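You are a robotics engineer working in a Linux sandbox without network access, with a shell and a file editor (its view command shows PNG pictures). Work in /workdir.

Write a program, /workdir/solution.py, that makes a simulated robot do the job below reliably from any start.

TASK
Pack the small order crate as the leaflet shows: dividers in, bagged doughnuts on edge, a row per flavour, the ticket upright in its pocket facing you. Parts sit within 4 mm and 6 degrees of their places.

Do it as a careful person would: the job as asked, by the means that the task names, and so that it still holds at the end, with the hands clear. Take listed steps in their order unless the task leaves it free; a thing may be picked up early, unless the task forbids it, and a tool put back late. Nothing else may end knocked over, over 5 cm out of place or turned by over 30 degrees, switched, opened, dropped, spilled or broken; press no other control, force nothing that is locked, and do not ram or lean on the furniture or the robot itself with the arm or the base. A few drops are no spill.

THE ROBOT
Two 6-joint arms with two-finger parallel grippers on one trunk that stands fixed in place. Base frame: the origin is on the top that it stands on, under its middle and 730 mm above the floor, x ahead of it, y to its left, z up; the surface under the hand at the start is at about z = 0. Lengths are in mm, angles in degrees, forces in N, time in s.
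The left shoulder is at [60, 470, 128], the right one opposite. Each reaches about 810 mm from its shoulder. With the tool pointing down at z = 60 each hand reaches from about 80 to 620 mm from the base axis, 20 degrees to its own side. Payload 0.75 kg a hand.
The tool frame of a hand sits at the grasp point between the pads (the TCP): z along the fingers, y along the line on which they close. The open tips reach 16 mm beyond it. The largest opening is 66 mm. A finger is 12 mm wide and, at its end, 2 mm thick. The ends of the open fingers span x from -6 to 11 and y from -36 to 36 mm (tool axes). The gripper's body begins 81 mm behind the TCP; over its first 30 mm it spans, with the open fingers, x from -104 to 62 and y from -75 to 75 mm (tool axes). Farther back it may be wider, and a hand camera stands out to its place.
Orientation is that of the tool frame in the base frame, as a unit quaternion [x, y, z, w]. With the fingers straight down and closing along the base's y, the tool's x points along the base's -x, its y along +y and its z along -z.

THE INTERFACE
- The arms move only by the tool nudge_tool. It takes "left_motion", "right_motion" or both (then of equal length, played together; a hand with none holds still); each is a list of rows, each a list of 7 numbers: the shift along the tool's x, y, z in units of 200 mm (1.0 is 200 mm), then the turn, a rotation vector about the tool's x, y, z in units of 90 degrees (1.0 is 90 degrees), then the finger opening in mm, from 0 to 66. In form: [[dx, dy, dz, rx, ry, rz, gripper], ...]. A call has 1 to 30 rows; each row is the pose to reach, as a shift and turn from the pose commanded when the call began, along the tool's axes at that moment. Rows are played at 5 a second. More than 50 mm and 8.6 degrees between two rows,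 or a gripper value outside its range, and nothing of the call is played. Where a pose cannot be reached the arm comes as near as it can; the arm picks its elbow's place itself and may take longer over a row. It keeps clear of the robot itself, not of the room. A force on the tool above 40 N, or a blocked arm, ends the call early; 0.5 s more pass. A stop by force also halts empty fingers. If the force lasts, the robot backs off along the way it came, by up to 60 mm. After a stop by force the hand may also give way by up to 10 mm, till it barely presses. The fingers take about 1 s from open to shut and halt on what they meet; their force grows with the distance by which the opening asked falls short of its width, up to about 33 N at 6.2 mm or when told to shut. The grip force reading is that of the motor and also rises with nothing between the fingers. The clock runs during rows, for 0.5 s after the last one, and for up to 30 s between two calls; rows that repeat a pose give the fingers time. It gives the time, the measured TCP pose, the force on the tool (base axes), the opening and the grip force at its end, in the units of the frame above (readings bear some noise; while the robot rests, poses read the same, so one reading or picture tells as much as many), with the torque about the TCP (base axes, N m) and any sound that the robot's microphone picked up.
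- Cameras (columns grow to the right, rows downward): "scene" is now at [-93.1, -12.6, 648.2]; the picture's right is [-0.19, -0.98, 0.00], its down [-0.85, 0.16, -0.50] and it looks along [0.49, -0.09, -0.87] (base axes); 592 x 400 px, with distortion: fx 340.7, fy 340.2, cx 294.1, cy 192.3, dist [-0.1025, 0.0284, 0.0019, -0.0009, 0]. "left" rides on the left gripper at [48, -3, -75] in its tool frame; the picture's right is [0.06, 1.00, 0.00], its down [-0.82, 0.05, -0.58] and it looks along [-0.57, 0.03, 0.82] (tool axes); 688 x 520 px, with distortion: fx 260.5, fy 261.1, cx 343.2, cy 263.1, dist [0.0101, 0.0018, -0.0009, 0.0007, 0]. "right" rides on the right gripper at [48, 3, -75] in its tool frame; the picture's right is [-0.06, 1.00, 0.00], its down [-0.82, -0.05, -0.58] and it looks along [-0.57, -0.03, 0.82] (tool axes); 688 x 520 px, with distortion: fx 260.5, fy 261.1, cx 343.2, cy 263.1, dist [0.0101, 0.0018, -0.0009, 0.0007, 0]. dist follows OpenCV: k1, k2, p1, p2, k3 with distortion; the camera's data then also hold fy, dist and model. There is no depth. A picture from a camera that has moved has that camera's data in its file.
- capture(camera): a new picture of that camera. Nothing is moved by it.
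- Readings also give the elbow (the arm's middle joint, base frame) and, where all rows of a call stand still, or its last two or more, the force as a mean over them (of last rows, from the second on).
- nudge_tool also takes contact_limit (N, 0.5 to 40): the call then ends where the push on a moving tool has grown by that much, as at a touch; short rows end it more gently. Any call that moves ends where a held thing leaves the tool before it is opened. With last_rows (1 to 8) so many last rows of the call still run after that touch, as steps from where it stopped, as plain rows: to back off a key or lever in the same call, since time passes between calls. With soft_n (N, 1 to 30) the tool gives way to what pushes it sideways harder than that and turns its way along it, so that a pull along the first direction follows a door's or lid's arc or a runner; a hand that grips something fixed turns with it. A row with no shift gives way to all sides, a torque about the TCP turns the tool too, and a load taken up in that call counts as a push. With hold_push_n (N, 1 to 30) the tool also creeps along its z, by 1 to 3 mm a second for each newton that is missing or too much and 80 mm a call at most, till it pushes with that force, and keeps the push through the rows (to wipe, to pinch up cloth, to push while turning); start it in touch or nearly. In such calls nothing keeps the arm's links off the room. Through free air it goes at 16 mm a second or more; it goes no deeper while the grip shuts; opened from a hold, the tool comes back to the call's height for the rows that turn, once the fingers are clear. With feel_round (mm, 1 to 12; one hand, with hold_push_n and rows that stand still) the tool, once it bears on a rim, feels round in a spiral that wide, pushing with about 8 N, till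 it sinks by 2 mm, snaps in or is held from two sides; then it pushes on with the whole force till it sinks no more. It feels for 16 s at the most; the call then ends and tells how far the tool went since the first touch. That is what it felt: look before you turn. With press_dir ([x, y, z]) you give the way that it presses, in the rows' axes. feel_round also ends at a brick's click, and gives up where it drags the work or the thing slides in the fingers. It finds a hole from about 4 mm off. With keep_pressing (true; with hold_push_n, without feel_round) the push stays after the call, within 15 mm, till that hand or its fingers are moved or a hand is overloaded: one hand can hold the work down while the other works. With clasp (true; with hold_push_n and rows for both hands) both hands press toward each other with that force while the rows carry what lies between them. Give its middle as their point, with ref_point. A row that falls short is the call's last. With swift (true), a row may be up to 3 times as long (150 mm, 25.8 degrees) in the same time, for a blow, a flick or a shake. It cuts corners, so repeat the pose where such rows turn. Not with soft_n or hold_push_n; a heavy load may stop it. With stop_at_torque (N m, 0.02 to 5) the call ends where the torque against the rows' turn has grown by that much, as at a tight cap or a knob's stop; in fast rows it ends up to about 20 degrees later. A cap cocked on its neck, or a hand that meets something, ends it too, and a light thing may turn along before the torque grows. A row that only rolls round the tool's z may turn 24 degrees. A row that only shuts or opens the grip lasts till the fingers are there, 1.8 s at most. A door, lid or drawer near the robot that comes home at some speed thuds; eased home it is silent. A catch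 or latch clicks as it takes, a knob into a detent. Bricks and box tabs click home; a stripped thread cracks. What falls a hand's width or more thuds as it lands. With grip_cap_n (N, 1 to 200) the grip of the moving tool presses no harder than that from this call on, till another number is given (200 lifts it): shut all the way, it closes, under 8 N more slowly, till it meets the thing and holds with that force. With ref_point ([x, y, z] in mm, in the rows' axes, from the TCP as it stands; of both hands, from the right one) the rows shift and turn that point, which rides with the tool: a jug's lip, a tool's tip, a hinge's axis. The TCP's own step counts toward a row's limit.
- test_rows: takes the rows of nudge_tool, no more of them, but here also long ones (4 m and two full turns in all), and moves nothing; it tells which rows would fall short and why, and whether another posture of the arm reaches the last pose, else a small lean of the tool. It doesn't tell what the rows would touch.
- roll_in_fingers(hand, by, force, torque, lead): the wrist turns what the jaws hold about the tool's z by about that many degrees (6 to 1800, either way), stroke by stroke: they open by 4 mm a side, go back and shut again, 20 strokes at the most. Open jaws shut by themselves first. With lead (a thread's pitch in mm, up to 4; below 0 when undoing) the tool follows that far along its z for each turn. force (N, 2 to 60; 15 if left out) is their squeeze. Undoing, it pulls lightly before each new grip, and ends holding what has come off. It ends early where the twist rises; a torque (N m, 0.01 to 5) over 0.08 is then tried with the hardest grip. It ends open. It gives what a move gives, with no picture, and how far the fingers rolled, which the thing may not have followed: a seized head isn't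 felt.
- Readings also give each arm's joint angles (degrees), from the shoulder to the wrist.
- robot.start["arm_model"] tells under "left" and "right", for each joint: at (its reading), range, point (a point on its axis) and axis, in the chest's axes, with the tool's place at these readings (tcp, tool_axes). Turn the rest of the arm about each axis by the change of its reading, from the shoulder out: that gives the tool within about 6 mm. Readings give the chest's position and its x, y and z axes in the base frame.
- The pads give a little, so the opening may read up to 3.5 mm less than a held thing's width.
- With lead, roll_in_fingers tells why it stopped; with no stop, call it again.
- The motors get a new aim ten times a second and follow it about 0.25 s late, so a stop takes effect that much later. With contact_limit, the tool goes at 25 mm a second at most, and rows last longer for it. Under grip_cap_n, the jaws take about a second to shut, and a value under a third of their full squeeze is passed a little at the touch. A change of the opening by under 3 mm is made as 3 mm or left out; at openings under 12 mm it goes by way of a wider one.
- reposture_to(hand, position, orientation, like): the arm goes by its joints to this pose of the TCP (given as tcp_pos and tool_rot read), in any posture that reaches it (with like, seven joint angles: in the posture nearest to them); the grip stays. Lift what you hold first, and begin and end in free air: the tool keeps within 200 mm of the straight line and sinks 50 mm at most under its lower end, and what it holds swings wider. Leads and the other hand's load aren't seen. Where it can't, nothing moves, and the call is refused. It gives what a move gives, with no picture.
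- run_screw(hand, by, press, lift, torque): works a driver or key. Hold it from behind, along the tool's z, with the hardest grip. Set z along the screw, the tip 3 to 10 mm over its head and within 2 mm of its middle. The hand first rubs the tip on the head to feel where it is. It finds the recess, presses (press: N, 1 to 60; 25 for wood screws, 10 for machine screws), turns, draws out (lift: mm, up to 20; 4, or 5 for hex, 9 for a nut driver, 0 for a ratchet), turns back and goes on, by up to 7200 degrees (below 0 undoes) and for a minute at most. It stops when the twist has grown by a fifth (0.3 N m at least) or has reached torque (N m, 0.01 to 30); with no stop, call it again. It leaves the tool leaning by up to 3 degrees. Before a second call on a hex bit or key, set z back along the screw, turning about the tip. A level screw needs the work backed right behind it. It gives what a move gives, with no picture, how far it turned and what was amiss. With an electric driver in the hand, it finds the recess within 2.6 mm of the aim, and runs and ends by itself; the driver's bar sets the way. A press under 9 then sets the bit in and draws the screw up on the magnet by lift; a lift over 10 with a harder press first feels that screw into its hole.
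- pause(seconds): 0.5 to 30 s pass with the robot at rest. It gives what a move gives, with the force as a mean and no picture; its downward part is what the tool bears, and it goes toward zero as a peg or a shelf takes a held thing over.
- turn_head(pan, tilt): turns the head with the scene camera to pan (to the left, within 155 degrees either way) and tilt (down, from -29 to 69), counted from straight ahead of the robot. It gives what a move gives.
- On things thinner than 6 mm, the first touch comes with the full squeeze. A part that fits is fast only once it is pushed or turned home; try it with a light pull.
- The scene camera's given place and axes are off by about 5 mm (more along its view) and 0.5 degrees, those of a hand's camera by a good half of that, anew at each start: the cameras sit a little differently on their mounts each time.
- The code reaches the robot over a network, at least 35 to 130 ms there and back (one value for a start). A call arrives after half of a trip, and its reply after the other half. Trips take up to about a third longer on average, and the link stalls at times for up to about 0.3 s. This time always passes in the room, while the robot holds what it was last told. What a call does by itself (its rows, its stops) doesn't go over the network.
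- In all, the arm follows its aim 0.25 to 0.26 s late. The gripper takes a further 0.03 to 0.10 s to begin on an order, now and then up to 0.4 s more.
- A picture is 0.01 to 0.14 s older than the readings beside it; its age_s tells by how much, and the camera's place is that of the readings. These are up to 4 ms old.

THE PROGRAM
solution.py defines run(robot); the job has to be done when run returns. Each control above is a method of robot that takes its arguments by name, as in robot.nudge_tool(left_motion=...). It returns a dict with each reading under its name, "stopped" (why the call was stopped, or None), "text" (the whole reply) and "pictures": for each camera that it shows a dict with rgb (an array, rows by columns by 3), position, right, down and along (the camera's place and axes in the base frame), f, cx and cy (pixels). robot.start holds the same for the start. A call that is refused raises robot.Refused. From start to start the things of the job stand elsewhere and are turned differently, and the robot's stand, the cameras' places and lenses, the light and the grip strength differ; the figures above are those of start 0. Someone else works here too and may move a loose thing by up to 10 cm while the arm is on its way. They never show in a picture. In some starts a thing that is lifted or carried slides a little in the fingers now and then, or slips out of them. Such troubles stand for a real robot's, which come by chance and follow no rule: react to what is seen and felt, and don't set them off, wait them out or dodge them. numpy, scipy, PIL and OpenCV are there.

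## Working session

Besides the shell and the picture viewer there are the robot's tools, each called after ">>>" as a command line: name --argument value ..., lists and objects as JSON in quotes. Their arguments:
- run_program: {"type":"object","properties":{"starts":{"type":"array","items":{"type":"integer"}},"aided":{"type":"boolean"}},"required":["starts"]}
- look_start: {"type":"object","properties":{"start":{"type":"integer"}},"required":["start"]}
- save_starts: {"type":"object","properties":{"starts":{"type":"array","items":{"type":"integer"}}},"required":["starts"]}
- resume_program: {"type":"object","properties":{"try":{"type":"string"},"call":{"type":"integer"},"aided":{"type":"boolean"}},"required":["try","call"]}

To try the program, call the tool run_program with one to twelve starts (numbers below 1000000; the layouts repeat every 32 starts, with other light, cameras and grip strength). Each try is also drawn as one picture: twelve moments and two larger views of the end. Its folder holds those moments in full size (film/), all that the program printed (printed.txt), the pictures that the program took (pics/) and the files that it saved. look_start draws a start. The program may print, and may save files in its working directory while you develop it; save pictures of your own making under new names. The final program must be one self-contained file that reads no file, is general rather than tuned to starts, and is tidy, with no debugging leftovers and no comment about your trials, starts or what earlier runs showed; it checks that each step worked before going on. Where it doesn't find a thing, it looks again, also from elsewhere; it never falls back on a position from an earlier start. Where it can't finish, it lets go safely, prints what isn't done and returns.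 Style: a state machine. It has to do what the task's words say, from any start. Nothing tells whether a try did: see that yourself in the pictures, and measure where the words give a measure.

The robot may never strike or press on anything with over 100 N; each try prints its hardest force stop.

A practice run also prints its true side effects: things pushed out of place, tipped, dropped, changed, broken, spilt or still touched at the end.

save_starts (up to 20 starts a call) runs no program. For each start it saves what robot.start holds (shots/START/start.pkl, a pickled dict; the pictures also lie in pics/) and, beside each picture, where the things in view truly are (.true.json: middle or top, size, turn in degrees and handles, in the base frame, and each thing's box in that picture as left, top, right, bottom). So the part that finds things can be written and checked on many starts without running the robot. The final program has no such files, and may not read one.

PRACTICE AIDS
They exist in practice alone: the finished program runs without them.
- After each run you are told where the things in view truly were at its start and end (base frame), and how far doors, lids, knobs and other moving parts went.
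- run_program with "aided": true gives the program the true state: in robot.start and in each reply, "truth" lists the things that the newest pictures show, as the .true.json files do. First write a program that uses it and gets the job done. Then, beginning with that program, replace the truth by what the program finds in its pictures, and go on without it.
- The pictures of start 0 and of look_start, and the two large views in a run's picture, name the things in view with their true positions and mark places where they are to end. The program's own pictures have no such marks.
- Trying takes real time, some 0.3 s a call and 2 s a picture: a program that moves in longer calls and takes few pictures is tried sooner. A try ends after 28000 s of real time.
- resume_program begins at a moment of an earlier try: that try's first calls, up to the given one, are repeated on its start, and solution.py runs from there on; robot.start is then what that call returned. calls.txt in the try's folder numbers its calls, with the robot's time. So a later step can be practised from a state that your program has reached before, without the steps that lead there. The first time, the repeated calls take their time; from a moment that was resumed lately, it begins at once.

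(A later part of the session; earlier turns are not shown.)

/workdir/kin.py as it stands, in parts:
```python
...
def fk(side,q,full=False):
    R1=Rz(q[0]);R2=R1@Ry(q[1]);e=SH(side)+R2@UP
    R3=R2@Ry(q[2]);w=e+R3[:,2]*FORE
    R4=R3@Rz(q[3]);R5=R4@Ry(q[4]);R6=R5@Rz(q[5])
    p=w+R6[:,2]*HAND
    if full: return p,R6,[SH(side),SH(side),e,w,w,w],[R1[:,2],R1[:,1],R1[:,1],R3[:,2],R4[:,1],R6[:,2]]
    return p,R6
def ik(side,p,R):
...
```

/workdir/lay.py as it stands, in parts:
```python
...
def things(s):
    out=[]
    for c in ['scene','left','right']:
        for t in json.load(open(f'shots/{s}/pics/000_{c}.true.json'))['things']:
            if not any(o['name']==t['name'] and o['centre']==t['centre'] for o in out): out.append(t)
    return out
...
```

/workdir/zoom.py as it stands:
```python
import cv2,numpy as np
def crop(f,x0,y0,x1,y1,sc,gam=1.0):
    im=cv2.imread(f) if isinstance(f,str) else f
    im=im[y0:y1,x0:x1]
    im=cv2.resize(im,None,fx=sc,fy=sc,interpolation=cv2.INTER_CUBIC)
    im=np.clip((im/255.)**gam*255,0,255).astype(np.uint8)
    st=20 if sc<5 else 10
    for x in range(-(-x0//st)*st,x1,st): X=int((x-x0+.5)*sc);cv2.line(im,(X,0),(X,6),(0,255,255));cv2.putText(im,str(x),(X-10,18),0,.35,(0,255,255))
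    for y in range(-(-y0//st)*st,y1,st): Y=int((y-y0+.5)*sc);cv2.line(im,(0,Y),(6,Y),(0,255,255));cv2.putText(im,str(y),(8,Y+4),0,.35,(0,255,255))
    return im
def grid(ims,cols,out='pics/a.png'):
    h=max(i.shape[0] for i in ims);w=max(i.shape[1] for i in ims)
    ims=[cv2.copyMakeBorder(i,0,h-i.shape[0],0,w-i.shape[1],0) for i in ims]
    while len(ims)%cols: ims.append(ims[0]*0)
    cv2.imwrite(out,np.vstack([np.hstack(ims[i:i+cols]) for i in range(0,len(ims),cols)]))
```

View /workdir/pics/a.png

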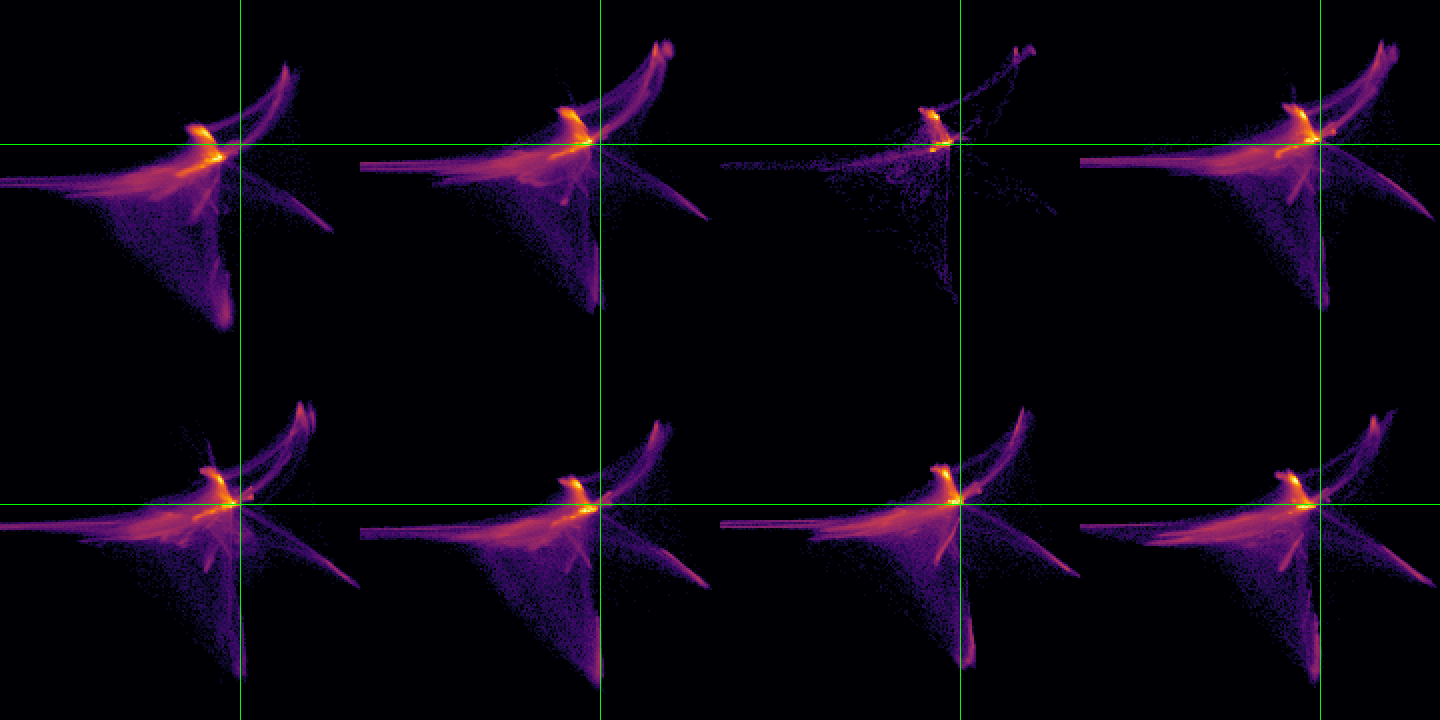

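```bash
mkdir -p /workdir/parts && cd /workdir && cat > parts/p1_geometry.py <<'E'
"""Packs the small order crate: dividers, three rows of doughnuts, the ticket.

Lengths are in mm and angles in degrees. A pose is a 4x4 matrix, and a small change of
a pose is a 6-vector (shift, rotation vector) in the axes of that pose.
"""
from collections import namedtuple
from functools import cached_property
from itertools import product

import cv2
import numpy as np
from scipy.spatial.transform import Rotation

# ---------------------------------------------------------------------------- geometry

X, Y, Z = np.eye(3)
RAD = np.pi / 180
inv = np.linalg.inv
norm = np.linalg.norm


def frame(position=(0, 0, 0), axes=np.eye(3)):
    pose = np.eye(4)
    pose[:3, :3], pose[:3, 3] = axes, position
    return pose


def shift(x=0.0, y=0.0, z=0.0):
    return frame((x, y, z))


def turn(axis, angle):
    """A turn about the x (0), y (1) or z (2) axis."""
    pose = np.eye(4)
    i, j = (axis + 1) % 3, (axis + 2) % 3
    pose[i, i] = pose[j, j] = np.cos(angle * RAD)
    pose[j, i] = np.sin(angle * RAD)
    pose[i, j] = -pose[j, i]
    return pose


def standing(x, y, z, yaw):
    return shift(x, y, z) @ turn(2, yaw)


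def yaw_of(pose):
    return np.arctan2(pose[1, 0], pose[0, 0]) / RAD


def wrap(angle, period=360):
    return (angle + period / 2) % period - period / 2


def apply(pose, points):
    return np.asarray(points, float) @ pose[:3, :3].T + pose[:3, 3]


def moved(change):
    return frame(change[:3], cv2.Rodrigues(np.asarray(change[3:], float) * RAD)[0])


def change_of(pose):
    return np.r_[pose[:3, 3], Rotation.from_matrix(pose[:3, :3]).as_rotvec(degrees=True)]


def between(a, b):
    return change_of(inv(a) @ b)


def carry(pose):
    """The matrix that takes small changes from the axes of `pose` to those it is given in."""
    axes, matrix = pose[:3, :3], np.zeros((6, 6))
    matrix[:3, :3] = matrix[3:, 3:] = axes
    matrix[:3, 3:] = np.cross(pose[:3, 3], axes.T).T * RAD
    return matrix


def spread(*sigmas):
    return np.diag(np.square(sigmas, dtype=float))


def ramp(value, low, high):
    """0 at `low`, 1 at `high`, clipped beyond."""
    return np.clip((value - low) / (high - low), 0, 1)


def unit(vectors):
    return vectors / (norm(vectors, axis=-1, keepdims=True) + 1e-9)


E
cat > parts/p3_vision.py <<'E'
# ---------------------------------------------------------------------------- pictures

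TABLE_TINT = np.array([-0.205, -0.095])   # log(red / green), log(blue / green) against grey
TABLE_GREEN = 105.0


class Balance:
    """One camera's colour cast and brightness, learnt from the table and the grey things."""
    BIN, REACH = 0.0125, 0.8

    def __init__(self):
        self.counts = self.greens = 0

    def correct(self, rgb):
        pixels = cv2.blur(rgb.astype(np.float32), (4, 4))[::4, ::4].reshape(-1, 3)
        pixels = pixels[(pixels.max(1) > 45) & (pixels.max(1) < 245)]
        tint = np.log((pixels[:, [0, 2]] + 8) / (pixels[:, 1:2] + 8))
        bins = dict(bins=round(2 * self.REACH / self.BIN), range=[(-self.REACH, self.REACH)] * 2)
        self.counts = self.counts + np.histogram2d(*tint.T, **bins)[0]
        self.greens = self.greens + np.histogram2d(*tint.T, weights=pixels[:, 1], **bins)[0]
        counts = cv2.GaussianBlur(self.counts, (0, 0), 1.5) + 1e-6
        offset = np.round(TABLE_TINT / self.BIN).astype(int)
        both = np.sqrt(counts) * np.sqrt(np.roll(counts, -offset, (0, 1)))
        peak = np.array(np.unravel_index(both.argmax(), both.shape))
        table = tuple(peak + offset)
        green = cv2.GaussianBlur(self.greens, (0, 0), 1.5)[table] / counts[table]
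        red, blue = np.exp(-((peak + 0.5) * self.BIN - self.REACH))
        gains = np.array([red, 1, blue]) * TABLE_GREEN / np.clip(green, 50, 160)
        return (rgb * gains).astype(np.float32)


class View:
    """A picture with its camera, and maps that tell how much each pixel looks like a material."""

    def __init__(self, picture, balance):
        axes = np.array([picture["right"], picture["down"], picture["along"]], float).T
        self.stated = frame(picture["position"], Rotation.from_matrix(axes).as_matrix())
        self.pose, self.doubt = self.stated, spread(3, 3, 5, 0.4, 0.4, 0.4)
        self.focal = np.array([picture["f"], picture.get("fy", picture["f"])], float)
        self.centre = np.array([picture["cx"], picture["cy"]], float)
        self.dist = np.array(picture.get("dist", [0] * 5), float)
        self.rgb = cv2.GaussianBlur(balance.correct(picture["rgb"]), (0, 0), 0.7)
        self.size = np.array(self.rgb.shape[1::-1])
        self.maps = {}

    def pixels(self, points):
        """Where points, given in the camera's axes, show in the picture."""
        depth = np.maximum(points[..., 2], 1)
        x, y = points[..., 0] / depth, points[..., 1] / depth
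        k1, k2, p1, p2, k3 = self.dist
        r = np.minimum(x * x + y * y, 4)
        radial = 1 + r * (k1 + r * (k2 + r * k3))
        return np.stack([x * radial + 2 * p1 * x * y + p2 * (r + 2 * x * x),
                         y * radial + p1 * (r + 2 * y * y) + 2 * p2 * x * y], -1) * self.focal + self.centre

    def project(self, points):
        return self.pixels(apply(inv(self.pose), points))

    def ground(self, pixels, height):
        """The points at that height which show at these pixels."""
        matrix = np.array([[self.focal[0], 0, self.centre[0]], [0, self.focal[1], self.centre[1]], [0, 0, 1]])
        flat = cv2.undistortPoints(np.asarray(pixels, float).reshape(-1, 1, 2), matrix, self.dist)[:, 0]
        rays = np.c_[flat, np.ones(len(flat))] @ self.pose[:3, :3].T
        return self.pose[:3, 3] + rays * ((height - self.pose[2, 3]) / np.minimum(rays[:, 2:], -1e-3))

    def sample(self, name, pixels, outside=0.0):
        flat = np.asarray(pixels, np.float32).reshape(-1, 2)
        flat = np.r_[flat, np.zeros((-len(flat) % 256 + 256, 2), np.float32)].reshape(-1, 256, 2)
        values = cv2.remap(self[name], flat, None, cv2.INTER_LINEAR, borderValue=outside)
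        return values.ravel()[:np.size(pixels) // 2].reshape(np.shape(pixels)[:-1])

    @cached_property
    def tints(self):
        red, green, blue = np.moveaxis(np.log(self.rgb + 8), 2, 0)
        return red - green, blue - green, self.rgb.max(2)

    def __getitem__(self, name):
        if name not in self.maps:
            self.maps[name] = np.asarray(MAPS[name](self, *self.tints), np.float32)
        return self.maps[name]


def grown(mask, pixels):
    disc = cv2.getStructuringElement(cv2.MORPH_ELLIPSE, (2 * abs(pixels) + 1,) * 2)
    return (cv2.dilate if pixels > 0 else cv2.erode)(np.asarray(mask, np.uint8), disc)


# Each map is made from the view, log(red / green), log(blue / green) and the brightest channel.
MAPS = {
    "light": lambda v, r, b, top: np.log(v.rgb.mean(2) + 15) * 4,
    "table": lambda v, r, b, top: ramp(r, -0.05, -0.16) * ramp(b, 0.12, 0.0) * ramp(top, 25, 40),
    "not table": lambda v, r, b, top: 1 - v["table"],
    "blue": lambda v, r, b, top: ramp(b - r, 0.3, 0.8) * ramp(r, 0, -0.15),
    "coloured": lambda v, r, b, top: ramp(np.hypot(r, b), 0.3, 0.5),
    "robot": lambda v, r, b, top: grown(grown((top < 48) & (np.hypot(r, b) < 0.25), -3), 6),
    "not crate": lambda v, r, b, top: np.maximum(v["robot"], grown(v["coloured"] > 0.5, 2)),
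}

# ---------------------------------------------------------------------------- fitting shapes to pictures

# Points on edges of a shape, the edges' directions, the directions in which `feature` is higher
# (zero: either way) and the map that tells where they may be hidden.
Edges = namedtuple("Edges", "points along inward feature cover")
Fit = namedtuple("Fit", "pose doubt score share")


def lines(segments, feature, cover="robot", spacing=5.0):
    """Edges from (start, end, inward) triples."""
    rows = []
    for start, end, inward in np.asarray(segments, float):
        count = max(1, round(norm(end - start) / spacing))
        rows += [(start + (k + 0.5) / count * (end - start), unit(end - start), inward) for k in range(count)]
    return Edges(*np.moveaxis(np.array(rows), 1, 0), feature, cover)


def only(edges, keep):
    return Edges(*(part[keep] for part in edges[:3]), *edges[3:])


def find_edges(view, edges, pose, reach):
    """Seeks each edge within `reach` pixels across its expected place.

    Gives, for the points in sight, the offsets found, the edges' strengths (0 to 1) and how the
    expected places depend on the pose.
    """
    points = apply(pose, edges.points)
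    at = view.pixels(points)
    seen = (points[:, 2] > 15) & (view.sample(edges.cover, at, 1) < 0.5) & (abs(at - view.size / 2) < view.size / 2 - 4).all(1)
    edges, points, at = only(edges, seen), points[seen], at[seen]
    across = unit(view.pixels(points + edges.along @ pose[:3, :3].T) - at)[:, ::-1] * [-1, 1]
    side = np.sign(((view.pixels(points + edges.inward @ pose[:3, :3].T) - at) * across).sum(1))[:, None]
    steps = np.arange(-reach - 1, reach + 1.1, 0.5)
    comb = at[:, None] + steps[:, None] * across[:, None]
    profile, hidden = view.sample(edges.feature, comb), view.sample(edges.cover, comb, 1) > 0
    slope = profile[:, 4:] - profile[:, :-4]
    slope = np.where(side == 0, abs(slope), slope * side) * ~(hidden[:, 4:] | hidden[:, :-4])
    steps = steps[2:-2]
    best = (np.minimum(slope, 0.7) + 0.1 * slope - 0.25 * abs(steps) / reach).argmax(1).clip(1, len(steps) - 2)
    before, peak, after = (slope[np.arange(len(best)), best + k] for k in (-1, 0, 1))
    offset = steps[best] + 0.5 * np.clip(0.5 * (before - after) / np.minimum(before - 2 * peak + after, -1e-6), -1, 1)
    gain = across * view.focal / points[:, 2:]
    pull = np.c_[gain, -(gain * points[:, :2]).sum(1) / points[:, 2]] @ pose[:3, :3]
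    return offset, ramp(peak, 0.1, 0.4), np.c_[pull, np.cross(edges.points, pull) * RAD]


def track(view, shape, pose, guess, weight, reaches):
    """Pulls a pose (in the camera's axes) onto the edges, held to `guess` with `weight`."""
    for reach in reaches:
        found = [find_edges(view, edges, pose, reach) for edges in shape(inv(pose)[:3, 3])]
        offset, strength, slopes = (np.concatenate(part) for part in zip(*found))
        drift, step = between(guess, pose), np.zeros(6)
        for _ in range(4):
            miss = offset - slopes @ step
            trust = strength / (1 + (miss / (0.3 * reach)) ** 2) ** 2 / (1 + 0.6 * reach) ** 2
            known = slopes.T @ (slopes * trust[:, None]) + weight
            step = np.linalg.solve(known, slopes.T @ (trust * offset) - weight @ drift)
        pose = pose @ moved(step)
    match = strength * np.exp(-(miss / (0.5 * reach)) ** 2)
    score = (match - 0.25).sum() - 0.5 * (drift + step) @ weight @ (drift + step)
    return Fit(pose, inv(known), score, match.sum() / max(len(match), 10))


def fit(view, shape, guess, doubt, rough=None, tries=12):
    """The best pose, in the camera's axes, of a shape that is expected at `guess` with `doubt`.

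    A shape is a function from the eye's place, in the shape's axes, to a list of Edges.
    """
    weight = inv(doubt)
    changes = np.random.default_rng(0).multivariate_normal(np.zeros(6), doubt, tries)
    changes[0] = 0
    starts = [track(view, rough or shape, guess @ moved(change), guess, weight, (14, 9, 6, 4, 3)) for change in changes]
    starts = sorted(starts, key=lambda start: -start.score)[:1 + tries // 6]
    return max((track(view, shape, start.pose, guess, weight, (4, 3, 2, 2)) for start in starts), key=lambda f: f.score)


E
cat > parts/p4_shapes.py <<'E'
# ---------------------------------------------------------------------------- the things' shapes

# The crate's origin is on the table under its middle; x runs along it, y toward the pocket.
CRATE = np.array([125.0, 96.5, 69.0])     # half length, half width, height
WALL, SLOT_X = 3.0, 41.5


def crate_walls():
    """Each wall's outward normal, its direction, its distance from the middle and its half length."""
    return [(sign * np.eye(3)[k], np.eye(3)[1 - k], CRATE[k], CRATE[1 - k]) for k in (0, 1) for sign in (-1, 1)]


def crate_edges():
    """The rim, the feet of the walls, and the windows and ribs with the normals of their faces."""
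    top, rim, feet, detail, faces = Z * CRATE[2], [], [], [], []
    for out, way, far, half in crate_walls():
        rim.append((out * far - way * half + top, out * far + way * half + top, -out))
        rim.append((out * (far - WALL) - way * (half - WALL) + top, out * (far - WALL) + way * (half - WALL) + top, out))
        feet.append((out * far - way * half, out * far + way * half, Z))
        count, pitch, width = (10, 16.05, 12.07) if out[0] else (14, 15.54, 11.66)
        for column, row, face in product((np.arange(count) - (count - 1) / 2) * pitch, range(3), (out, -out)):
            if out[0] or abs(abs(column) - SLOT_X) > 14:
                sill = out * far + (face - out) * WALL / 2 + way * column + Z * (17 + 15.38 * row)
                side, up = way * width / 2, Z * 11.4
                detail += [(sill - side, sill + side, -face), (sill - side + up, sill + side + up, 0 * Z)]
                detail += [(sill + k * side + up / 2, sill + k * side + up, 0 * Z) for k in (-1, 1)]
                faces += [(face, face), (face, face), (face, -way), (face, way)]
    for x, sign, k in product((-SLOT_X, SLOT_X), (-1, 1), (-1, 1)):
        back, front = sign * (CRATE[1] - WALL), sign * (CRATE[1] - WALL - 7)
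        for half, inward in ((6.1, -k * X), (3.9, k * X)):
            detail.append(((x + k * half, back, CRATE[2]), (x + k * half, front, CRATE[2]), inward))
            faces.append((Z, Z))
        for low, (half, face) in product(range(10, 60, 10), ((6.1, -k * X), (2.4, k * X))):
            detail.append(((x + k * half, front, low), (x + k * half, front, low + 10), 0 * Z))
            faces.append((-sign * Y, face))
    return (lines(rim, "light", "not crate"), lines(feet, "not table", "not crate", 8),
            lines(detail, "light", "not crate", 99), np.array(faces))


CRATE_RIM, CRATE_FEET, CRATE_DETAIL, CRATE_FACES = crate_edges()


def crate_outline(eye):
    points = CRATE_FEET.points
    facing = ((abs(points[:, :2]) > CRATE[:2] - 0.1) & (eye[:2] * np.sign(points[:, :2]) > CRATE[:2] + 10)).any(1)
    return [CRATE_RIM, only(CRATE_FEET, facing)]


def crate_shape(eye):
    points = CRATE_DETAIL.points
    sight = unit(eye - points)
    facing = (np.einsum("nij,nj->ni", CRATE_FACES, sight) > [0.2, 0.02]).all(1)
    at_rim = points[:, :2] + sight[:, :2] * ((CRATE[2] - points[:, 2:]) / np.maximum(sight[:, 2:], 0.01))
    inside = (abs(points[:, :2]) < CRATE[:2] - 1).all(1)
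    return crate_outline(eye) + [only(CRATE_DETAIL, facing & (~inside | (abs(at_rim) < CRATE[:2] - WALL).all(1)))]


E
cat > build.py <<'E'
import glob,sys
def source(skip=()):
    return ''.join(open(f).read() for f in sorted(glob.glob('/workdir/parts/p*.py')) if not any(k in f for k in skip))
if __name__=='__main__':
    s=source()+''.join(open(f).read() for f in sys.argv[1:])
    open('/workdir/solution.py','w').write(s.rstrip()+'\n')
E
cat > dev.py <<'E'
import build,json,glob,pickle,time,os
open('/workdir/_all.py','w').write(build.source())
from _all import *
from zoom import crop,grid
np.set_printoptions(precision=2,suppress=True,linewidth=200)
def pic(f):
    d=json.load(open(f.replace('.png','.json')));d['rgb']=cv2.imread(f)[...,::-1].copy();return d
def canvas(v,sc=1):
    return cv2.resize(np.clip(v.rgb[...,::-1]*1.3,0,255).astype(np.uint8),None,fx=sc,fy=sc,interpolation=cv2.INTER_CUBIC if sc>1 else cv2.INTER_AREA)
def dots(im,v,shape,M,sc=1,col=(0,0,255),r=1):
    for e in shape(inv(M)[:3,3]):
        P=apply(M,e.points);uv=v.pixels(P);ok=(P[:,2]>15)&(v.sample(e.cover,uv,1)<.5)
        for u in (uv[ok]+.5)*sc-.5: cv2.circle(im,tuple(np.round(u*16).astype(int)),int(r*12),col,-1,cv2.LINE_AA,4)
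    return im
E
cat > t_crate.py <<'E'
from dev import *
import sys
TR={'009_start8':(300,-71,-85),'009_start12':(301,-22,-86),'008_start7':(348,-79,-87),'008_start17':(209,-47,176),'008_start25':(316,-61,-90)}
OUT={};ims=[]
for run,(x,y,a) in TR.items():
    W=standing(x,y,0,a)@shift(y=-3.5)
    for c in('left','right'):
        B=Balance();fs=sorted(glob.glob(f'runs/{run}/pics/*_{c}.png'))[1:];res=[];t=time.time()
        for f in fs:
            v=View(pic(f),B);g=inv(v.stated)@W;A=carry(inv(g))
            F=fit(v,crate_shape,g,A@spread(6,6,6,3,3,3)@A.T+spread(2,2,.1,.1,.1,1),crate_outline,40)
            res.append((f,v.stated,F._asdict()))
            if run=='009_start8' and len(res)<9 and c=='left': ims.append(dots(canvas(v,.55),v,crate_shape,F.pose,.55))
        if fs:
            OUT[run,c]=(W,res);print(run,c,'%.1fs'%((time.time()-t)/len(fs)),' '.join('%d/%.2f'%(r[2]['score'],r[2]['share']) for r in res))
pickle.dump(OUT,open('cal.pkl','wb'));grid(ims,4)
E
python t_crate.py
```

```text
009_start8 left 0.3s 110/0.58 168/0.68 145/0.58 95/0.57 95/0.69 164/0.69 188/0.70 189/0.71 185/0.70 73/0.51 192/0.66 131/0.75 158/0.64 68/0.41 195/0.68 155/0.63 162/0.65 161/0.63 108/0.71 128/0.60 209/0.64 196/0.70 161/0.58 120/0.68 136/0.63 88/0.49 131/0.61 119/0.67
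009_start8 right 0.3s 189/0.79 219/0.79 181/0.77 221/0.74 246/0.72 264/0.76 202/0.74 208/0.75 199/0.73 291/0.78 228/0.74 190/0.72 146/0.84 217/0.73 212/0.73 197/0.79 198/0.77 195/0.78 207/0.73 188/0.75 199/0.79 214/0.81 265/0.78 223/0.75 223/0.79 218/0.78 218/0.79 132/0.80
009_start12 left 0.3s 205/0.64 142/0.69 149/0.81 92/0.62 131/0.77 246/0.73 160/0.77 162/0.77 164/0.78 133/0.69 217/0.75 173/0.69 188/0.67 155/0.72 140/0.71 191/0.78 191/0.80 188/0.79 180/0.72 228/0.71 170/0.70 161/0.73 193/0.76 151/0.80 226/0.68 228/0.68 223/0.68 268/0.81
009_start12 right 0.3s 155/0.75 126/0.75 156/0.72 234/0.70 184/0.76 253/0.76 233/0.69 240/0.69 237/0.70 142/0.79 126/0.65 183/0.75 189/0.74 99/0.73 200/0.75 91/0.55 93/0.58 88/0.55 111/0.83 195/0.73 208/0.74 250/0.70 184/0.70 189/0.73 188/0.70 186/0.70 190/0.69 217/0.72
008_start7 left 0.4s 134/0.67 189/0.57 170/0.57 138/0.54 175/0.66 172/0.54 213/0.62 194/0.60 122/0.60 148/0.57 202/0.59 184/0.62 188/0.63 159/0.55 176/0.65 152/0.57
008_start17 left 0.4s 128/0.61 192/0.58 225/0.78 179/0.60 61/0.49 210/0.64 224/0.64 134/0.55 97/0.54 145/0.55 130/0.57 203/0.62 216/0.69 194/0.63 206/0.64 211/0.65
008_start25 left 0.4s 8/0.31 62/0.36 202/0.58 223/0.65 39/0.40 232/0.62 200/0.60 143/0.54 26/0.31 210/0.63 155/0.57 226/0.65 233/0.71 116/0.57 96/0.45 151/0.58
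```

View /workdir/pics/a.png

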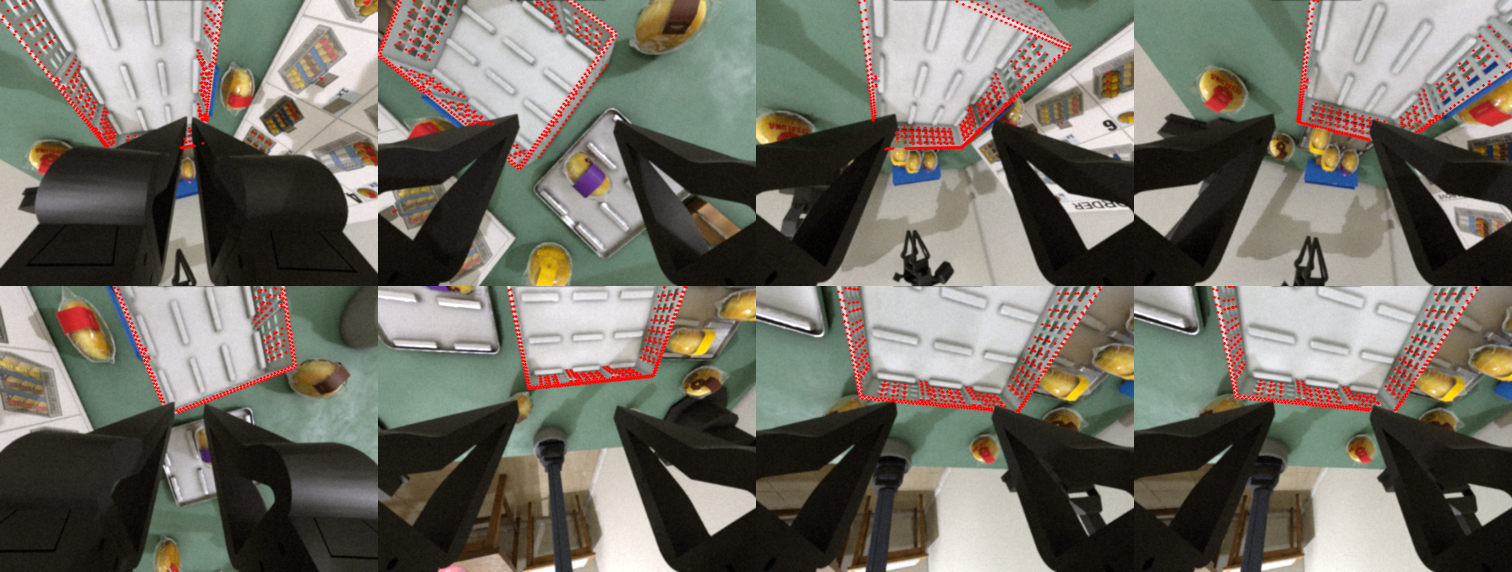

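```bash
cd /workdir
cat > t_cal.py <<'E'
from dev import *
import kin
from scipy.spatial.transform import Rotation as Rot
D=pickle.load(open('cal.pkl','rb'))
def mount(run,c):
    st=pickle.load(open(f'runs/{run}/log.pkl','rb'))[0][1] if run.startswith('009') else pickle.load(open(f'shots/{run.split("start")[1]}/start.pkl','rb'))
    T=frame(st[c+'_tcp_pos'],Rot.from_quat(st[c+'_tool_rot']).as_matrix())
    return inv(T)@View(st['pictures'][c],Balance()).stated
def data(run,c):
    W,res=D[run,c];mt=mount(run,c);out=[]
    for f,S,F in res:
        if F['share']<.5: continue
        T=S@inv(mt);q=kin.ik(c,T[:3,3],T[:3,:3]);p,R,O,A=kin.fk(c,q,True)
        C=carry(inv(S));Sc=np.array([C@np.r_[np.cross(o,a)*RAD,a] for o,a in zip(O,A)]).T
        coms=[((O[1]+O[2])/2,.8,1),((O[2]+O[3])/2,.55,2),(O[3]+R[:,2]*80,.6,5)]
        tau=np.array([sum(m*9.81e-3*np.cross(x-O[j],-Z)@A[j] for x,m,k in coms if j<=k) for j in range(6)])
        A6=carry(F['pose']);out.append(dict(q=q,S=Sc,tau=tau,C=C,y=between(S,W@inv(F['pose'])),cov=A6@F['doubt']@A6.T,W=carry(inv(S)@W),f=f,R=R,tool=carry(inv(mt))))
    return out
def solve(out,kinds,show=False):
    rows=[];sig=[]
    for o in out:
        cols=[o['W'][:,[0,1,5]],np.eye(6),o['S']];sig=[1,1,.5]+[3]*3+[.4]*3+[2]*6
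        if 'flex' in kinds: cols.append((o['S']*o['tau'])[:,1:5]);sig+=[1,1,3,3]
        if 'lash' in kinds: cols.append((o['S']*np.tanh(o['tau']/.03))[:,[3,4]]);sig+=[1,1]
        if 'base' in kinds: cols.append(o['C']);sig+=[3]*3+[1]*3
        if 'gain' in kinds: cols.append(o['S']*(o['q']-[0,0,100,0,80,0])/90);sig+=[1]*6
        if 'sin' in kinds: cols+=[o['S']*np.sin(o['q']*RAD),o['S']*np.cos(o['q']*RAD)];sig+=[1]*12
        rows.append(np.hstack(cols))
    N=spread(.5,.5,.5,.15,.15,.15);w=np.ones(len(out))
    for _ in range(4):
        H=inv(spread(*sig));g=0
        for o,A,k in zip(out,rows,w): I=inv(o['cov']+N)*k;H=H+A.T@I@A;g=g+A.T@I@o['y']
        x=np.linalg.solve(H,g);r=np.array([o['y']-A@x for o,A in zip(out,rows)]);w=np.array([1/(1+e@inv(o['cov']+N)@e/60) for e,o in zip(r,out)])
    return x,r
if __name__=='__main__':
  for key in D:
    out=data(*key);print(key,len(out),'raw',np.sqrt(np.mean([o['y']**2 for o in out],0)))
    for kinds in['','flex','flex lash','flex lash base','flex lash gain','flex lash sin']:
        x,r=solve(out,kinds);print('   %-16s'%kinds,np.percentile(abs(r),68,axis=0),x[9:] if kinds=='flex lash' else '')
E
python t_cal.py
```

```text
('009_start8', 'left') 26 raw [3.59 3.09 4.3  1.54 2.   2.61]
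                    [1.37 1.22 0.79 0.26 0.29 0.16] 
   flex             [1.35 1.26 0.75 0.23 0.26 0.16] 
   flex lash        [1.21 1.24 0.75 0.29 0.22 0.16] [-0.96  0.29 -0.09  1.9  -1.59  1.69 -0.01  0.01  0.16 -0.54 -0.06  0.09]
   flex lash base   [0.74 0.66 0.78 0.16 0.2  0.1 ] 
   flex lash gain   [1.16 1.36 0.63 0.27 0.25 0.14] 
   flex lash sin    [1.1  1.33 0.73 0.25 0.2  0.16] 
('009_start8', 'right') 28 raw [4.2  2.48 2.55 1.38 1.36 1.73]
                    [0.61 0.71 0.46 0.18 0.13 0.07] 
   flex             [0.72 0.75 0.42 0.18 0.12 0.07] 
   flex lash        [0.69 0.76 0.42 0.16 0.13 0.08] [ 0.64  0.5  -0.34 -1.65 -0.58  1.96 -0.01  0.13 -0.11 -0.76 -0.02  0.05]
   flex lash base   [0.55 0.35 0.43 0.05 0.1  0.06] 
   flex lash gain   [0.7  0.75 0.46 0.16 0.14 0.07] 
   flex lash sin    [0.68 0.75 0.46 0.17 0.14 0.06] 
('009_start12', 'left') 28 raw [4.23 3.15 2.33 1.78 1.32 1.95]
                    [0.45 1.32 0.67 0.25 0.1  0.08] 
   flex             [0.45 1.22 0.64 0.24 0.09 0.08] 
   flex lash        [0.45 1.21 0.62 0.24 0.09 0.08] [ 1.16  0.05 -0.69 -2.82  0.44  2.33 -0.02  0.24 -0.09 -0.28  0.01 -0.03]
   flex lash base   [0.47 1.09 0.49 0.2  0.07 0.09] 
   flex lash gain   [0.49 1.22 0.64 0.23 0.08 0.08] 
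   flex lash sin    [0.47 1.21 0.6  0.23 0.09 0.07] 
('009_start12', 'right') 28 raw [2.38 3.09 3.35 3.1  1.78 1.46]
                    [1.83 2.33 0.98 0.38 0.24 0.23] 
   flex             [1.74 2.12 0.77 0.3  0.22 0.27] 
   flex lash        [1.74 2.1  0.76 0.3  0.23 0.26] [-1.51  0.57 -1.85  3.88 -0.67 -1.63 -0.07  0.77 -1.23 -1.03 -0.03 -0.01]
   flex lash base   [1.17 0.84 1.04 0.18 0.17 0.18] 
   flex lash gain   [1.43 2.1  0.7  0.28 0.19 0.24] 
   flex lash sin    [1.77 1.97 0.9  0.31 0.18 0.34] 
('008_start7', 'left') 16 raw [7.17 0.65 3.71 0.8  2.97 3.34]
                    [1.11 0.47 0.67 0.11 0.17 0.19] 
   flex             [1.15 0.47 0.67 0.12 0.17 0.19] 
   flex lash        [1.13 0.48 0.68 0.12 0.18 0.19] [ 0.37  0.1   0.24 -1.32 -0.35  4.77 -0.01 -0.06 -0.38 -0.07  0.04 -0.03]
   flex lash base   [1.04 0.66 0.78 0.11 0.2  0.18] 
   flex lash gain   [1.14 0.49 0.71 0.11 0.18 0.2 ] 
   flex lash sin    [0.99 0.52 0.72 0.12 0.13 0.12] 
('008_start17', 'left') 15 raw [3.51 1.19 1.5  1.8  2.22 2.07]
                    [1.12 1.5  0.86 0.21 0.21 0.08] 
   flex             [1.08 1.5  0.89 0.21 0.21 0.09] 
   flex lash        [1.08 1.49 0.91 0.21 0.21 0.09] [ 0.83 -0.1   0.47 -2.32 -0.52  3.66 -0.   -0.06 -0.12 -0.15  0.02 -0.01]
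   flex lash base   [1.05 1.22 0.52 0.16 0.19 0.09] 
   flex lash gain   [1.1  1.4  0.78 0.2  0.2  0.1 ] 
   flex lash sin    [1.01 1.4  0.69 0.19 0.18 0.11] 
('008_start25', 'left') 11 raw [3.18 4.58 5.01 3.77 1.15 5.79]
                    [0.83 0.62 0.52 0.16 0.23 0.12] 
   flex             [0.82 0.65 0.38 0.16 0.22 0.11] 
   flex lash        [0.84 0.61 0.36 0.15 0.22 0.12] [-2.16  0.95 -0.44  5.44 -0.35  1.67  0.02 -0.1  -0.11  1.14 -0.07 -0.1 ]
   flex lash base   [1.06 0.44 0.55 0.05 0.16 0.06] 
   flex lash gain   [0.85 0.61 0.36 0.16 0.22 0.11] 
   flex lash sin    [0.88 0.6  0.26 0.16 0.19 0.16] 
```

```bash
cd /workdir && cat > t_cal2.py <<'E'
from t_cal import *
for key in list(D)[:4]:
    out=data(*key);x,r=solve(out,'flex lash base');print(key,'crate',x[:3],'mount',x[3:9],'base',x[-6:],'flex',x[15:21])
    for i in range(1,len(out)):
        if abs(out[i]['q']-out[i-1]['q']).max()<2.5:
            print('   pair dq',out[i]['q']-out[i-1]['q'],'dy in joints',np.linalg.solve(out[i]['S'],out[i]['y']-out[i-1]['y']),'tool',inv(out[i]['tool'])@(out[i]['y']-out[i-1]['y']))
out=data('009_start12','right');x,r=solve(out,'flex lash base')
for o,e in zip(out,r): print(o['q'].round(),inv(o['W'])@e,np.linalg.solve(o['S'],e))
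E
python t_cal2.py
```

```text
('009_start8', 'left') crate [-0.02 -0.03 -0.02] mount [ 0.32 -1.04  0.71  0.31  0.17  0.2 ] base [-0.25  0.14  1.19 -0.41  0.24 -0.02] flex [ 0.01 -0.15 -0.11 -0.3  -0.06  0.02]
   pair dq [-0.09  0.22 -0.26 -0.07 -0.15 -0.61] dy in joints [ 0.06  0.16 -0.23 -0.12  0.14  0.09] tool [ 0.28  0.29  0.15  0.04 -0.12  0.05]
   pair dq [-0.21  0.06  0.15  0.12 -0.26 -0.27] dy in joints [ 0.06 -0.03  0.03 -0.12  0.05  0.12] tool [ 0.04 -0.24 -0.25  0.02 -0.11  0.07]
   pair dq [ 0.24  0.29 -0.77  0.36  0.49  0.68] dy in joints [ 0.06  0.21 -0.48 -0.08  0.26 -0.01] tool [ 0.57 -0.12 -0.34 -0.07 -0.03 -0.1 ]
   pair dq [-0.15  0.55 -1.11 -0.35 -0.09 -0.31] dy in joints [-0.01  0.1  -0.19 -0.02  0.17  0.04] tool [-0.12  0.1   0.03  0.01 -0.09  0.04]
   pair dq [ 0.12  0.01  0.04 -0.46 -0.3  -0.47] dy in joints [-0.04 -0.06  0.09  0.01 -0.07  0.04] tool [0.14 0.28 0.09 0.03 0.01 0.07]
('009_start8', 'right') crate [-0.17 -0.03 -0.23] mount [ 1.14  1.34 -0.55 -0.15  0.16  0.19] base [-0.39  1.51 -1.64  0.04 -0.52 -0.1 ] flex [-0.01  0.11 -0.05 -0.52 -0.03  0.02]
   pair dq [ 0.03 -0.04 -0.69  0.43  0.93  0.28] dy in joints [-0.04  0.06 -0.09  0.02  0.04 -0.05] tool [-0.29  0.09 -0.01  0.    0.03 -0.01]
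   pair dq [-0.08 -0.09  0.06 -0.22 -0.14 -0.01] dy in joints [ 0.03 -0.11  0.19 -0.01 -0.15  0.1 ] tool [ 0.28 -0.12  0.21 -0.06 -0.05  0.06]
   pair dq [-0.08 -0.06  0.05  0.49 -0.05 -0.14] dy in joints [-0.05 -0.08  0.17  0.06 -0.14 -0.02] tool [ 0.1  -0.28  0.38 -0.07  0.03  0.02]
   pair dq [ 0.01 -0.18  0.19 -0.62 -0.33  0.14] dy in joints [-0.11  0.05 -0.14  0.06  0.08 -0.16] tool [-0.58  0.06 -0.37 -0.02  0.03 -0.05]
   pair dq [-0.3  -0.04  0.05  0.24  0.25 -0.42] dy in joints [-0.02  0.02 -0.04 -0.05  0.04  0.01] tool [-0.02 -0.27 -0.02  0.03  0.03 -0.  ]
   pair dq [ 0.09 -0.03 -0.04 -0.27 -0.39  0.22] dy in joints [-0.04 -0.02  0.03  0.08 -0.04 -0.13] tool [ 0.03 -0.07 -0.04 -0.03 -0.04 -0.04]
('009_start12', 'left') crate [-0.09  0.05 -0.12] mount [3.65 0.97 0.66 0.01 0.2  0.19] base [ 0.4   0.84 -1.57 -0.1  -0.16  0.01] flex [-0.01  0.2  -0.32 -0.64  0.   -0.03]
   pair dq [ 0.08 -0.05 -0.15  0.01  0.57  0.21] dy in joints [ 0.01 -0.05  0.09 -0.02 -0.07  0.04] tool [ 0.18 -0.04 -0.06  0.01 -0.03  0.02]
   pair dq [-0.4  -0.12  0.06  0.05 -0.61 -0.69] dy in joints [-0.08  0.09 -0.13  0.16  0.08 -0.2 ] tool [-0.34 -0.13  0.18 -0.09  0.07 -0.05]
   pair dq [-0.05  0.06  0.37  0.47 -0.14  0.4 ] dy in joints [-0.07  0.08 -0.06  0.05  0.04 -0.12] tool [-0.09  0.46  0.44  0.04 -0.05 -0.04]
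   pair dq [-0.3   0.1  -0.09 -0.69 -0.43 -0.26] dy in joints [ 0.03 -0.03 -0.05 -0.04  0.06  0.06] tool [ 0.15 -0.15 -0.55 -0.03  0.02  0.02]
   pair dq [ 0.34  0.21 -0.08  0.37 -0.04  0.58] dy in joints [-0.   -0.05  0.02  0.   -0.01 -0.  ] tool [-0.19 -0.13 -0.25 -0.03  0.01  0.01]
   pair dq [-0.38  0.04 -0.37 -0.67  0.3  -0.61] dy in joints [ 0.04 -0.05  0.22 -0.05 -0.14  0.12] tool [ 0.35 -0.    0.45 -0.02 -0.08  0.03]
('009_start12', 'right') crate [0.32 0.01 0.31] mount [-0.73  3.17 -0.2  -0.43  0.13  0.04] base [ 0.28 -2.91 -1.81 -0.   -0.51 -0.42] flex [-0.12  0.45 -1.77 -0.91 -0.04 -0.04]
   pair dq [ 0.4   0.31 -0.03 -0.24  0.07 -0.08] dy in joints [ 0.05 -0.03  0.05 -0.04 -0.03  0.01] tool [ 0.13  0.33  0.12  0.03  0.   -0.03]
   pair dq [-0.26 -0.01  0.24 -0.24 -0.71 -0.08] dy in joints [-0.02  0.09 -0.23  0.01  0.18  0.08] tool [-0.1  -0.1  -0.39  0.01  0.04  0.06]
   pair dq [ 0.42 -0.03  0.16  0.04  0.33  0.39] dy in joints [ 0.06 -0.09  0.12 -0.04 -0.04  0.08] tool [-0.14  0.32 -0.31  0.04  0.04  0.03]
   pair dq [-0.4   0.01  0.87 -0.5  -0.77 -0.25] dy in joints [-0.06  0.2  -0.28 -0.    0.19 -0.07] tool [ 0.17 -0.3   0.44 -0.13  0.02  0.01]
   pair dq [-0.24  0.02  0.84  0.24  0.   -0.31] dy in joints [-0.02  0.02 -0.01  0.04 -0.01 -0.01] tool [ 0.06 -0.12 -0.04  0.02 -0.03  0.  ]
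   pair dq [-0.41  0.01 -0.18 -0.51 -0.01 -0.58] dy in joints [ 0.    0.06 -0.11 -0.03  0.05  0.01] tool [ 0.1  -0.22 -0.09 -0.02  0.03 -0.01]
[  80.  -18.  109.  -22.   71. -116.] [ 1.25 -1.23  0.64 -0.17 -0.26 -0.12] [ 0.13  0.18 -0.55  0.11  0.71 -0.02]
[  73.   -3.   94.  -10.   79. -111.] [ 0.8  -1.19  0.76 -0.22 -0.54  0.03] [ 0.11  0.58 -1.12  0.03  1.12 -0.13]
[ 39.  -9. 118.  24.  54. 137.] [ 0.92 -0.83 -1.49  0.26 -1.11  0.37] [ 0.92  0.26 -0.95 -1.71  0.67  1.54]
[  33.   -6.  101.   32.   88. -110.] [-0.77  0.82  0.97  0.31  0.15  0.05] [ 0.05 -0.22  0.17 -0.01 -0.26 -0.15]
[44.  9. 89. 25. 84. 91.] [-0.09  0.88 -0.52  0.4   0.05 -0.16] [ 0.16 -0.36  0.55 -0.18 -0.64  0.09]
[ 41.  28.  46.  27. 106. 106.] [-0.64 -0.08 -0.82 -0.12 -0.25 -0.05] [ 0.19  0.62 -0.95 -0.07  0.43  0.44]
[ 54.  29.  46.  14. 102.   8.] [-0.42  0.13 -0.75  0.19  0.01 -0.08] [ 0.15 -0.27  0.57 -0.18 -0.47  0.08]
[ 54.  30.  46.  14. 102.   8.] [-0.5  -0.08 -0.71  0.22 -0.01 -0.05] [ 0.2  -0.29  0.6  -0.21 -0.48  0.09]
[ 54.  30.  46.  13. 101.   8.] [-0.31 -0.07 -0.38  0.19 -0.04 -0.06] [ 0.18 -0.19  0.36 -0.2  -0.29  0.13]
[ 66.  26.  62.  -1. 102. 151.] [ 0.18 -0.52 -0.93 -0.   -0.01  0.01] [ 0.05 -0.08  0.31  0.   -0.21  0.04]
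[69.  6. 98. -2. 55.  8.] [ 0.54  0.16 -0.33 -0.23  0.21 -0.06] [-0.31 -0.15  0.24  0.45 -0.19 -0.38]
[67. 16. 81. -1. 71.  2.] [ 0.12  0.05 -0.57 -0.31  0.12 -0.09] [-0.27  0.05 -0.01  0.38 -0.   -0.24]
[ 57.   1.  86.  13.  75. -47.] [-0.47  0.08  0.74  0.03  0.17  0.04] [-0.08 -0.14  0.11  0.12 -0.1  -0.15]
[33. 17. 77. 22. 89. 72.] [-0.26  1.35 -0.73  0.48 -0.41 -0.17] [ 0.45 -0.21 -0.04 -0.56 -0.22  0.62]
[ 55.   6.  88.  13.  86. -76.] [-0.21  0.36  0.2   0.2  -0.01  0.01] [ 0.14 -0.09  0.09 -0.16 -0.15  0.11]
[ 83.  41.  39. -22. 111. -75.] [ 7.03  0.79 10.77  1.11 -1.27 -0.23] [ 0.66  0.63 -2.17 -1.6   2.64 -0.4 ]
[ 84.  41.  40. -22. 111. -75.] [ 7.02  0.67 11.26  1.19 -1.22 -0.24] [ 0.71  0.51 -2.01 -1.63  2.57 -0.31]
[ 83.  41.  40. -23. 110. -75.] [ 7.17  0.84 10.89  1.14 -1.35 -0.26] [ 0.67  0.69 -2.26 -1.64  2.74 -0.4 ]
[ 69.  18.  76.  -3.  96. 138.] [ 0.66  0.   -1.04  0.12 -0.13  0.01] [ 0.11 -0.02  0.25 -0.15 -0.16  0.11]
[ 50.  27.  53.  22. 109. -84.] [-0.43  0.28 -0.01 -0.06 -0.04 -0.01] [-0.    0.28 -0.46  0.05  0.23  0.12]
[ 49.   1.  86.  25.  83. -84.] [-0.19  0.24  0.81  0.14  0.02  0.07] [ 0.07 -0.07 -0.05 -0.08  0.01  0.01]
[77. 24. 48. -4. 91. 59.] [ 0.87 -0.84 -1.89 -0.31 -0.22  0.09] [-0.18  0.23 -0.13  0.3   0.19 -0.19]
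[  81.   -1.   91.  -28.   86. -103.] [ 1.56 -2.06 -0.34 -0.39 -0.63 -0.03] [-0.01  0.64 -1.11  0.27  1.05 -0.52]
[ 61.  20.  65.   7.  78. -68.] [-0.08 -0.09  0.   -0.04 -0.01  0.  ] [-0.01  0.05 -0.08  0.03  0.06 -0.  ]
[  40.   20.   69.   34.  101. -100.] [-0.22  0.66  0.02  0.07 -0.01 -0.03] [ 0.02  0.04 -0.09 -0.04 -0.03  0.05]
[  40.   20.   70.   34.  101. -100.] [-0.24  0.65 -0.05  0.05 -0.01 -0.04] [ 0.01  0.06 -0.11 -0.03 -0.02  0.04]
[  40.   20.   70.   33.  101. -101.] [-0.26  0.73  0.02  0.04 -0.03  0.  ] [ 0.01  0.15 -0.26 -0.03  0.08  0.06]
[ 42.  -7. 104.  33.  72. -92.] [-0.48  0.54  1.01  0.29  0.15  0.11] [ 0.03 -0.23  0.19  0.   -0.2  -0.22]
```

```bash
cd /workdir && cat > t_cal3.py <<'E'
from t_cal import *
def frames(c,q):
    F=[frame(kin.SH(c))@turn(2,q[0])];F.append(F[-1]@turn(1,q[1]));F.append(F[-1]@frame(kin.UP)@turn(1,q[2]))
    F.append(F[-1]@shift(z=300)@turn(2,q[3]));F.append(F[-1]@turn(1,q[4]));F.append(F[-1]@turn(2,q[5]));return F
def solve(out,c,kinds):
    rows=[]
    for o in out:
        cols=[o['W'][:,[0,1,5]],np.eye(6),o['S']];sig=[1,1,.5]+[3]*3+[3 if 'rot' in kinds else .3]*3+[2]*6
        if 'flex' in kinds: cols.append((o['S']*o['tau'])[:,1:5]);sig+=[1,1,3,3]
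        if 'base' in kinds: cols.append(o['C']);sig+=[3]*3+[1]*3
        for j in range(6):
            if f'L{j}' in kinds: cols.append(o['C']@carry(frames(c,o['q'])[j]));sig+=[3]*3+[1.5]*3
            if f'S{j}' in kinds:
                for k in(1,2,3): cols+=[o['S'][:,j:j+1]*np.sin(k*o['q'][j]*RAD),o['S'][:,j:j+1]*np.cos(k*o['q'][j]*RAD)];sig+=[1]*2
        rows.append(np.hstack(cols))
    N=spread(.3,.3,.3,.08,.08,.08);w=np.ones(len(out))
    for _ in range(5):
        H=inv(spread(*sig));g=0
        for o,A,k in zip(out,rows,w): I=inv(o['cov']+N)*k;H=H+A.T@I@A;g=g+A.T@I@o['y']
        x=np.linalg.solve(H,g);r=np.array([o['y']-A@x for o,A in zip(out,rows)]);ch=np.array([e@inv(o['cov']+N)@e for e,o in zip(r,out)]);w=1/(1+ch/20)
    return x,r,ch
O={k:data(*k) for k in D}
if __name__=='__main__':
  for kinds in['','rot','flex','base','rot base','rot flex','rot flex base']+['rot flex L%d'%j for j in range(6)]+['rot flex S%d'%j for j in range(6)]+['rot flex base L0 L1 L2 L3 L4']:
    R=[solve(O[k],k[1],kinds) for k in O]
    print('%-30s'%kinds,np.array([np.median(r[2]) for r in R]),np.percentile(abs(np.vstack([r[1] for r in R])),68,axis=0))
  for k in O: x=solve(O[k],k[1],'rot flex')[0];print(x[:3],x[3:9],x[9:15],x[15:])
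E
python t_cal3.py
```

```text
                               [1.68 1.4  1.32 4.34 1.32 1.87 1.82] [1.07 1.36 0.68 0.27 0.2  0.16]
rot                            [1.63 1.41 1.32 4.31 1.36 1.87 1.9 ] [1.12 1.34 0.69 0.27 0.19 0.15]
flex                           [1.6  1.33 1.24 3.76 1.39 1.88 1.73] [1.13 1.3  0.71 0.26 0.19 0.16]
base                           [1.01 0.49 1.16 1.15 1.58 1.74 0.84] [0.86 0.83 0.58 0.15 0.15 0.09]
rot base                       [1.   0.49 1.19 1.13 1.49 1.73 0.84] [0.86 0.78 0.59 0.15 0.15 0.1 ]
rot flex                       [1.56 1.33 1.25 3.74 1.31 1.82 1.82] [1.13 1.33 0.7  0.25 0.19 0.15]
rot flex base                  [0.99 0.48 0.94 1.09 1.48 1.75 0.67] [0.89 0.72 0.57 0.13 0.15 0.1 ]
rot flex L0                    [1.39 1.17 0.97 2.79 1.39 1.85 1.87] [1.06 1.13 0.64 0.21 0.17 0.13]
rot flex L1                    [1.38 1.17 1.09 3.53 1.35 1.73 1.4 ] [1.08 1.21 0.64 0.23 0.17 0.12]
rot flex L2                    [1.43 1.27 1.01 2.87 1.47 1.81 1.62] [1.08 1.18 0.66 0.23 0.19 0.13]
rot flex L3                    [1.12 1.1  1.1  2.09 1.45 1.65 1.76] [1.06 0.98 0.64 0.18 0.17 0.13]
rot flex L4                    [1.03 1.28 1.15 2.25 1.35 1.74 1.56] [1.01 0.95 0.63 0.19 0.17 0.12]
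rot flex L5                    [1.55 1.33 1.24 3.74 1.4  1.82 1.69] [1.12 1.33 0.71 0.25 0.19 0.15]
rot flex S0                    [1.6  1.31 1.21 3.74 1.35 1.83 1.87] [1.16 1.32 0.66 0.25 0.19 0.14]
rot flex S1                    [1.55 1.26 1.04 3.71 1.4  1.86 1.78] [1.08 1.32 0.68 0.26 0.2  0.15]
rot flex S2                    [1.57 1.21 1.13 3.72 1.3  1.77 1.67] [1.12 1.34 0.69 0.25 0.19 0.15]
rot flex S3                    [1.57 1.33 1.26 3.68 1.38 1.8  1.7 ] [1.11 1.32 0.71 0.25 0.19 0.15]
rot flex S4                    [1.51 1.19 1.3  3.41 1.35 1.79 1.85] [1.09 1.28 0.68 0.24 0.19 0.14]
rot flex S5                    [1.64 1.31 1.18 3.26 1.38 1.55 1.41] [1.05 1.32 0.71 0.25 0.19 0.14]
rot flex base L0 L1 L2 L3 L4   [0.82 0.36 0.48 4.87 1.23 1.37 0.45] [0.78 0.82 0.56 0.15 0.13 0.1 ]
[-0.87 -0.27 -0.12] [ 1.14 -2.02  2.21  0.31 -0.4   0.96] [-1.    0.27 -0.08  1.98 -1.56  0.87] [-0.02  0.02 -0.12 -0.02]
[ 0.02 -0.45 -0.68] [ 2.05  1.04 -0.18 -0.16 -0.35  0.86] [ 0.6   0.52 -0.25 -1.6  -0.54  1.17] [-0.02  0.09 -0.22 -0.33]
[-1.51 -0.5  -0.16] [ 4.2   0.13  1.82  0.01 -0.13  0.62] [ 1.17  0.13 -0.75 -2.83  0.48  1.78] [-0.02  0.22 -0.12 -0.41]
[ 2.65 -1.56  0.08] [-1.4   2.11  1.63 -0.42  0.58 -0.58] [-1.66  0.05 -0.66  4.13 -0.68 -0.87] [-0.01  0.38 -0.5  -0.02]
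[-0.63 -0.18 -0.22] [ 4.61  0.34 -4.38 -0.19 -0.99  2.05] [ 0.37  0.15  0.19 -1.35 -0.37  2.68] [-0.01 -0.04 -0.06 -0.28]
[ 0.38 -1.35 -0.2 ] [ 1.97 -0.21  1.22 -0.19 -0.98  1.88] [ 0.83 -0.04  0.2  -2.34 -0.47  1.65] [-0.    0.02  0.03 -0.22]
[ 0.38 -0.2   0.76] [ 3.52  1.8   1.01 -0.21 -0.03  0.43] [-2.11  0.95 -0.54  5.4  -0.35  1.44] [ 0.01 -0.05 -0.54  0.5 ]
```

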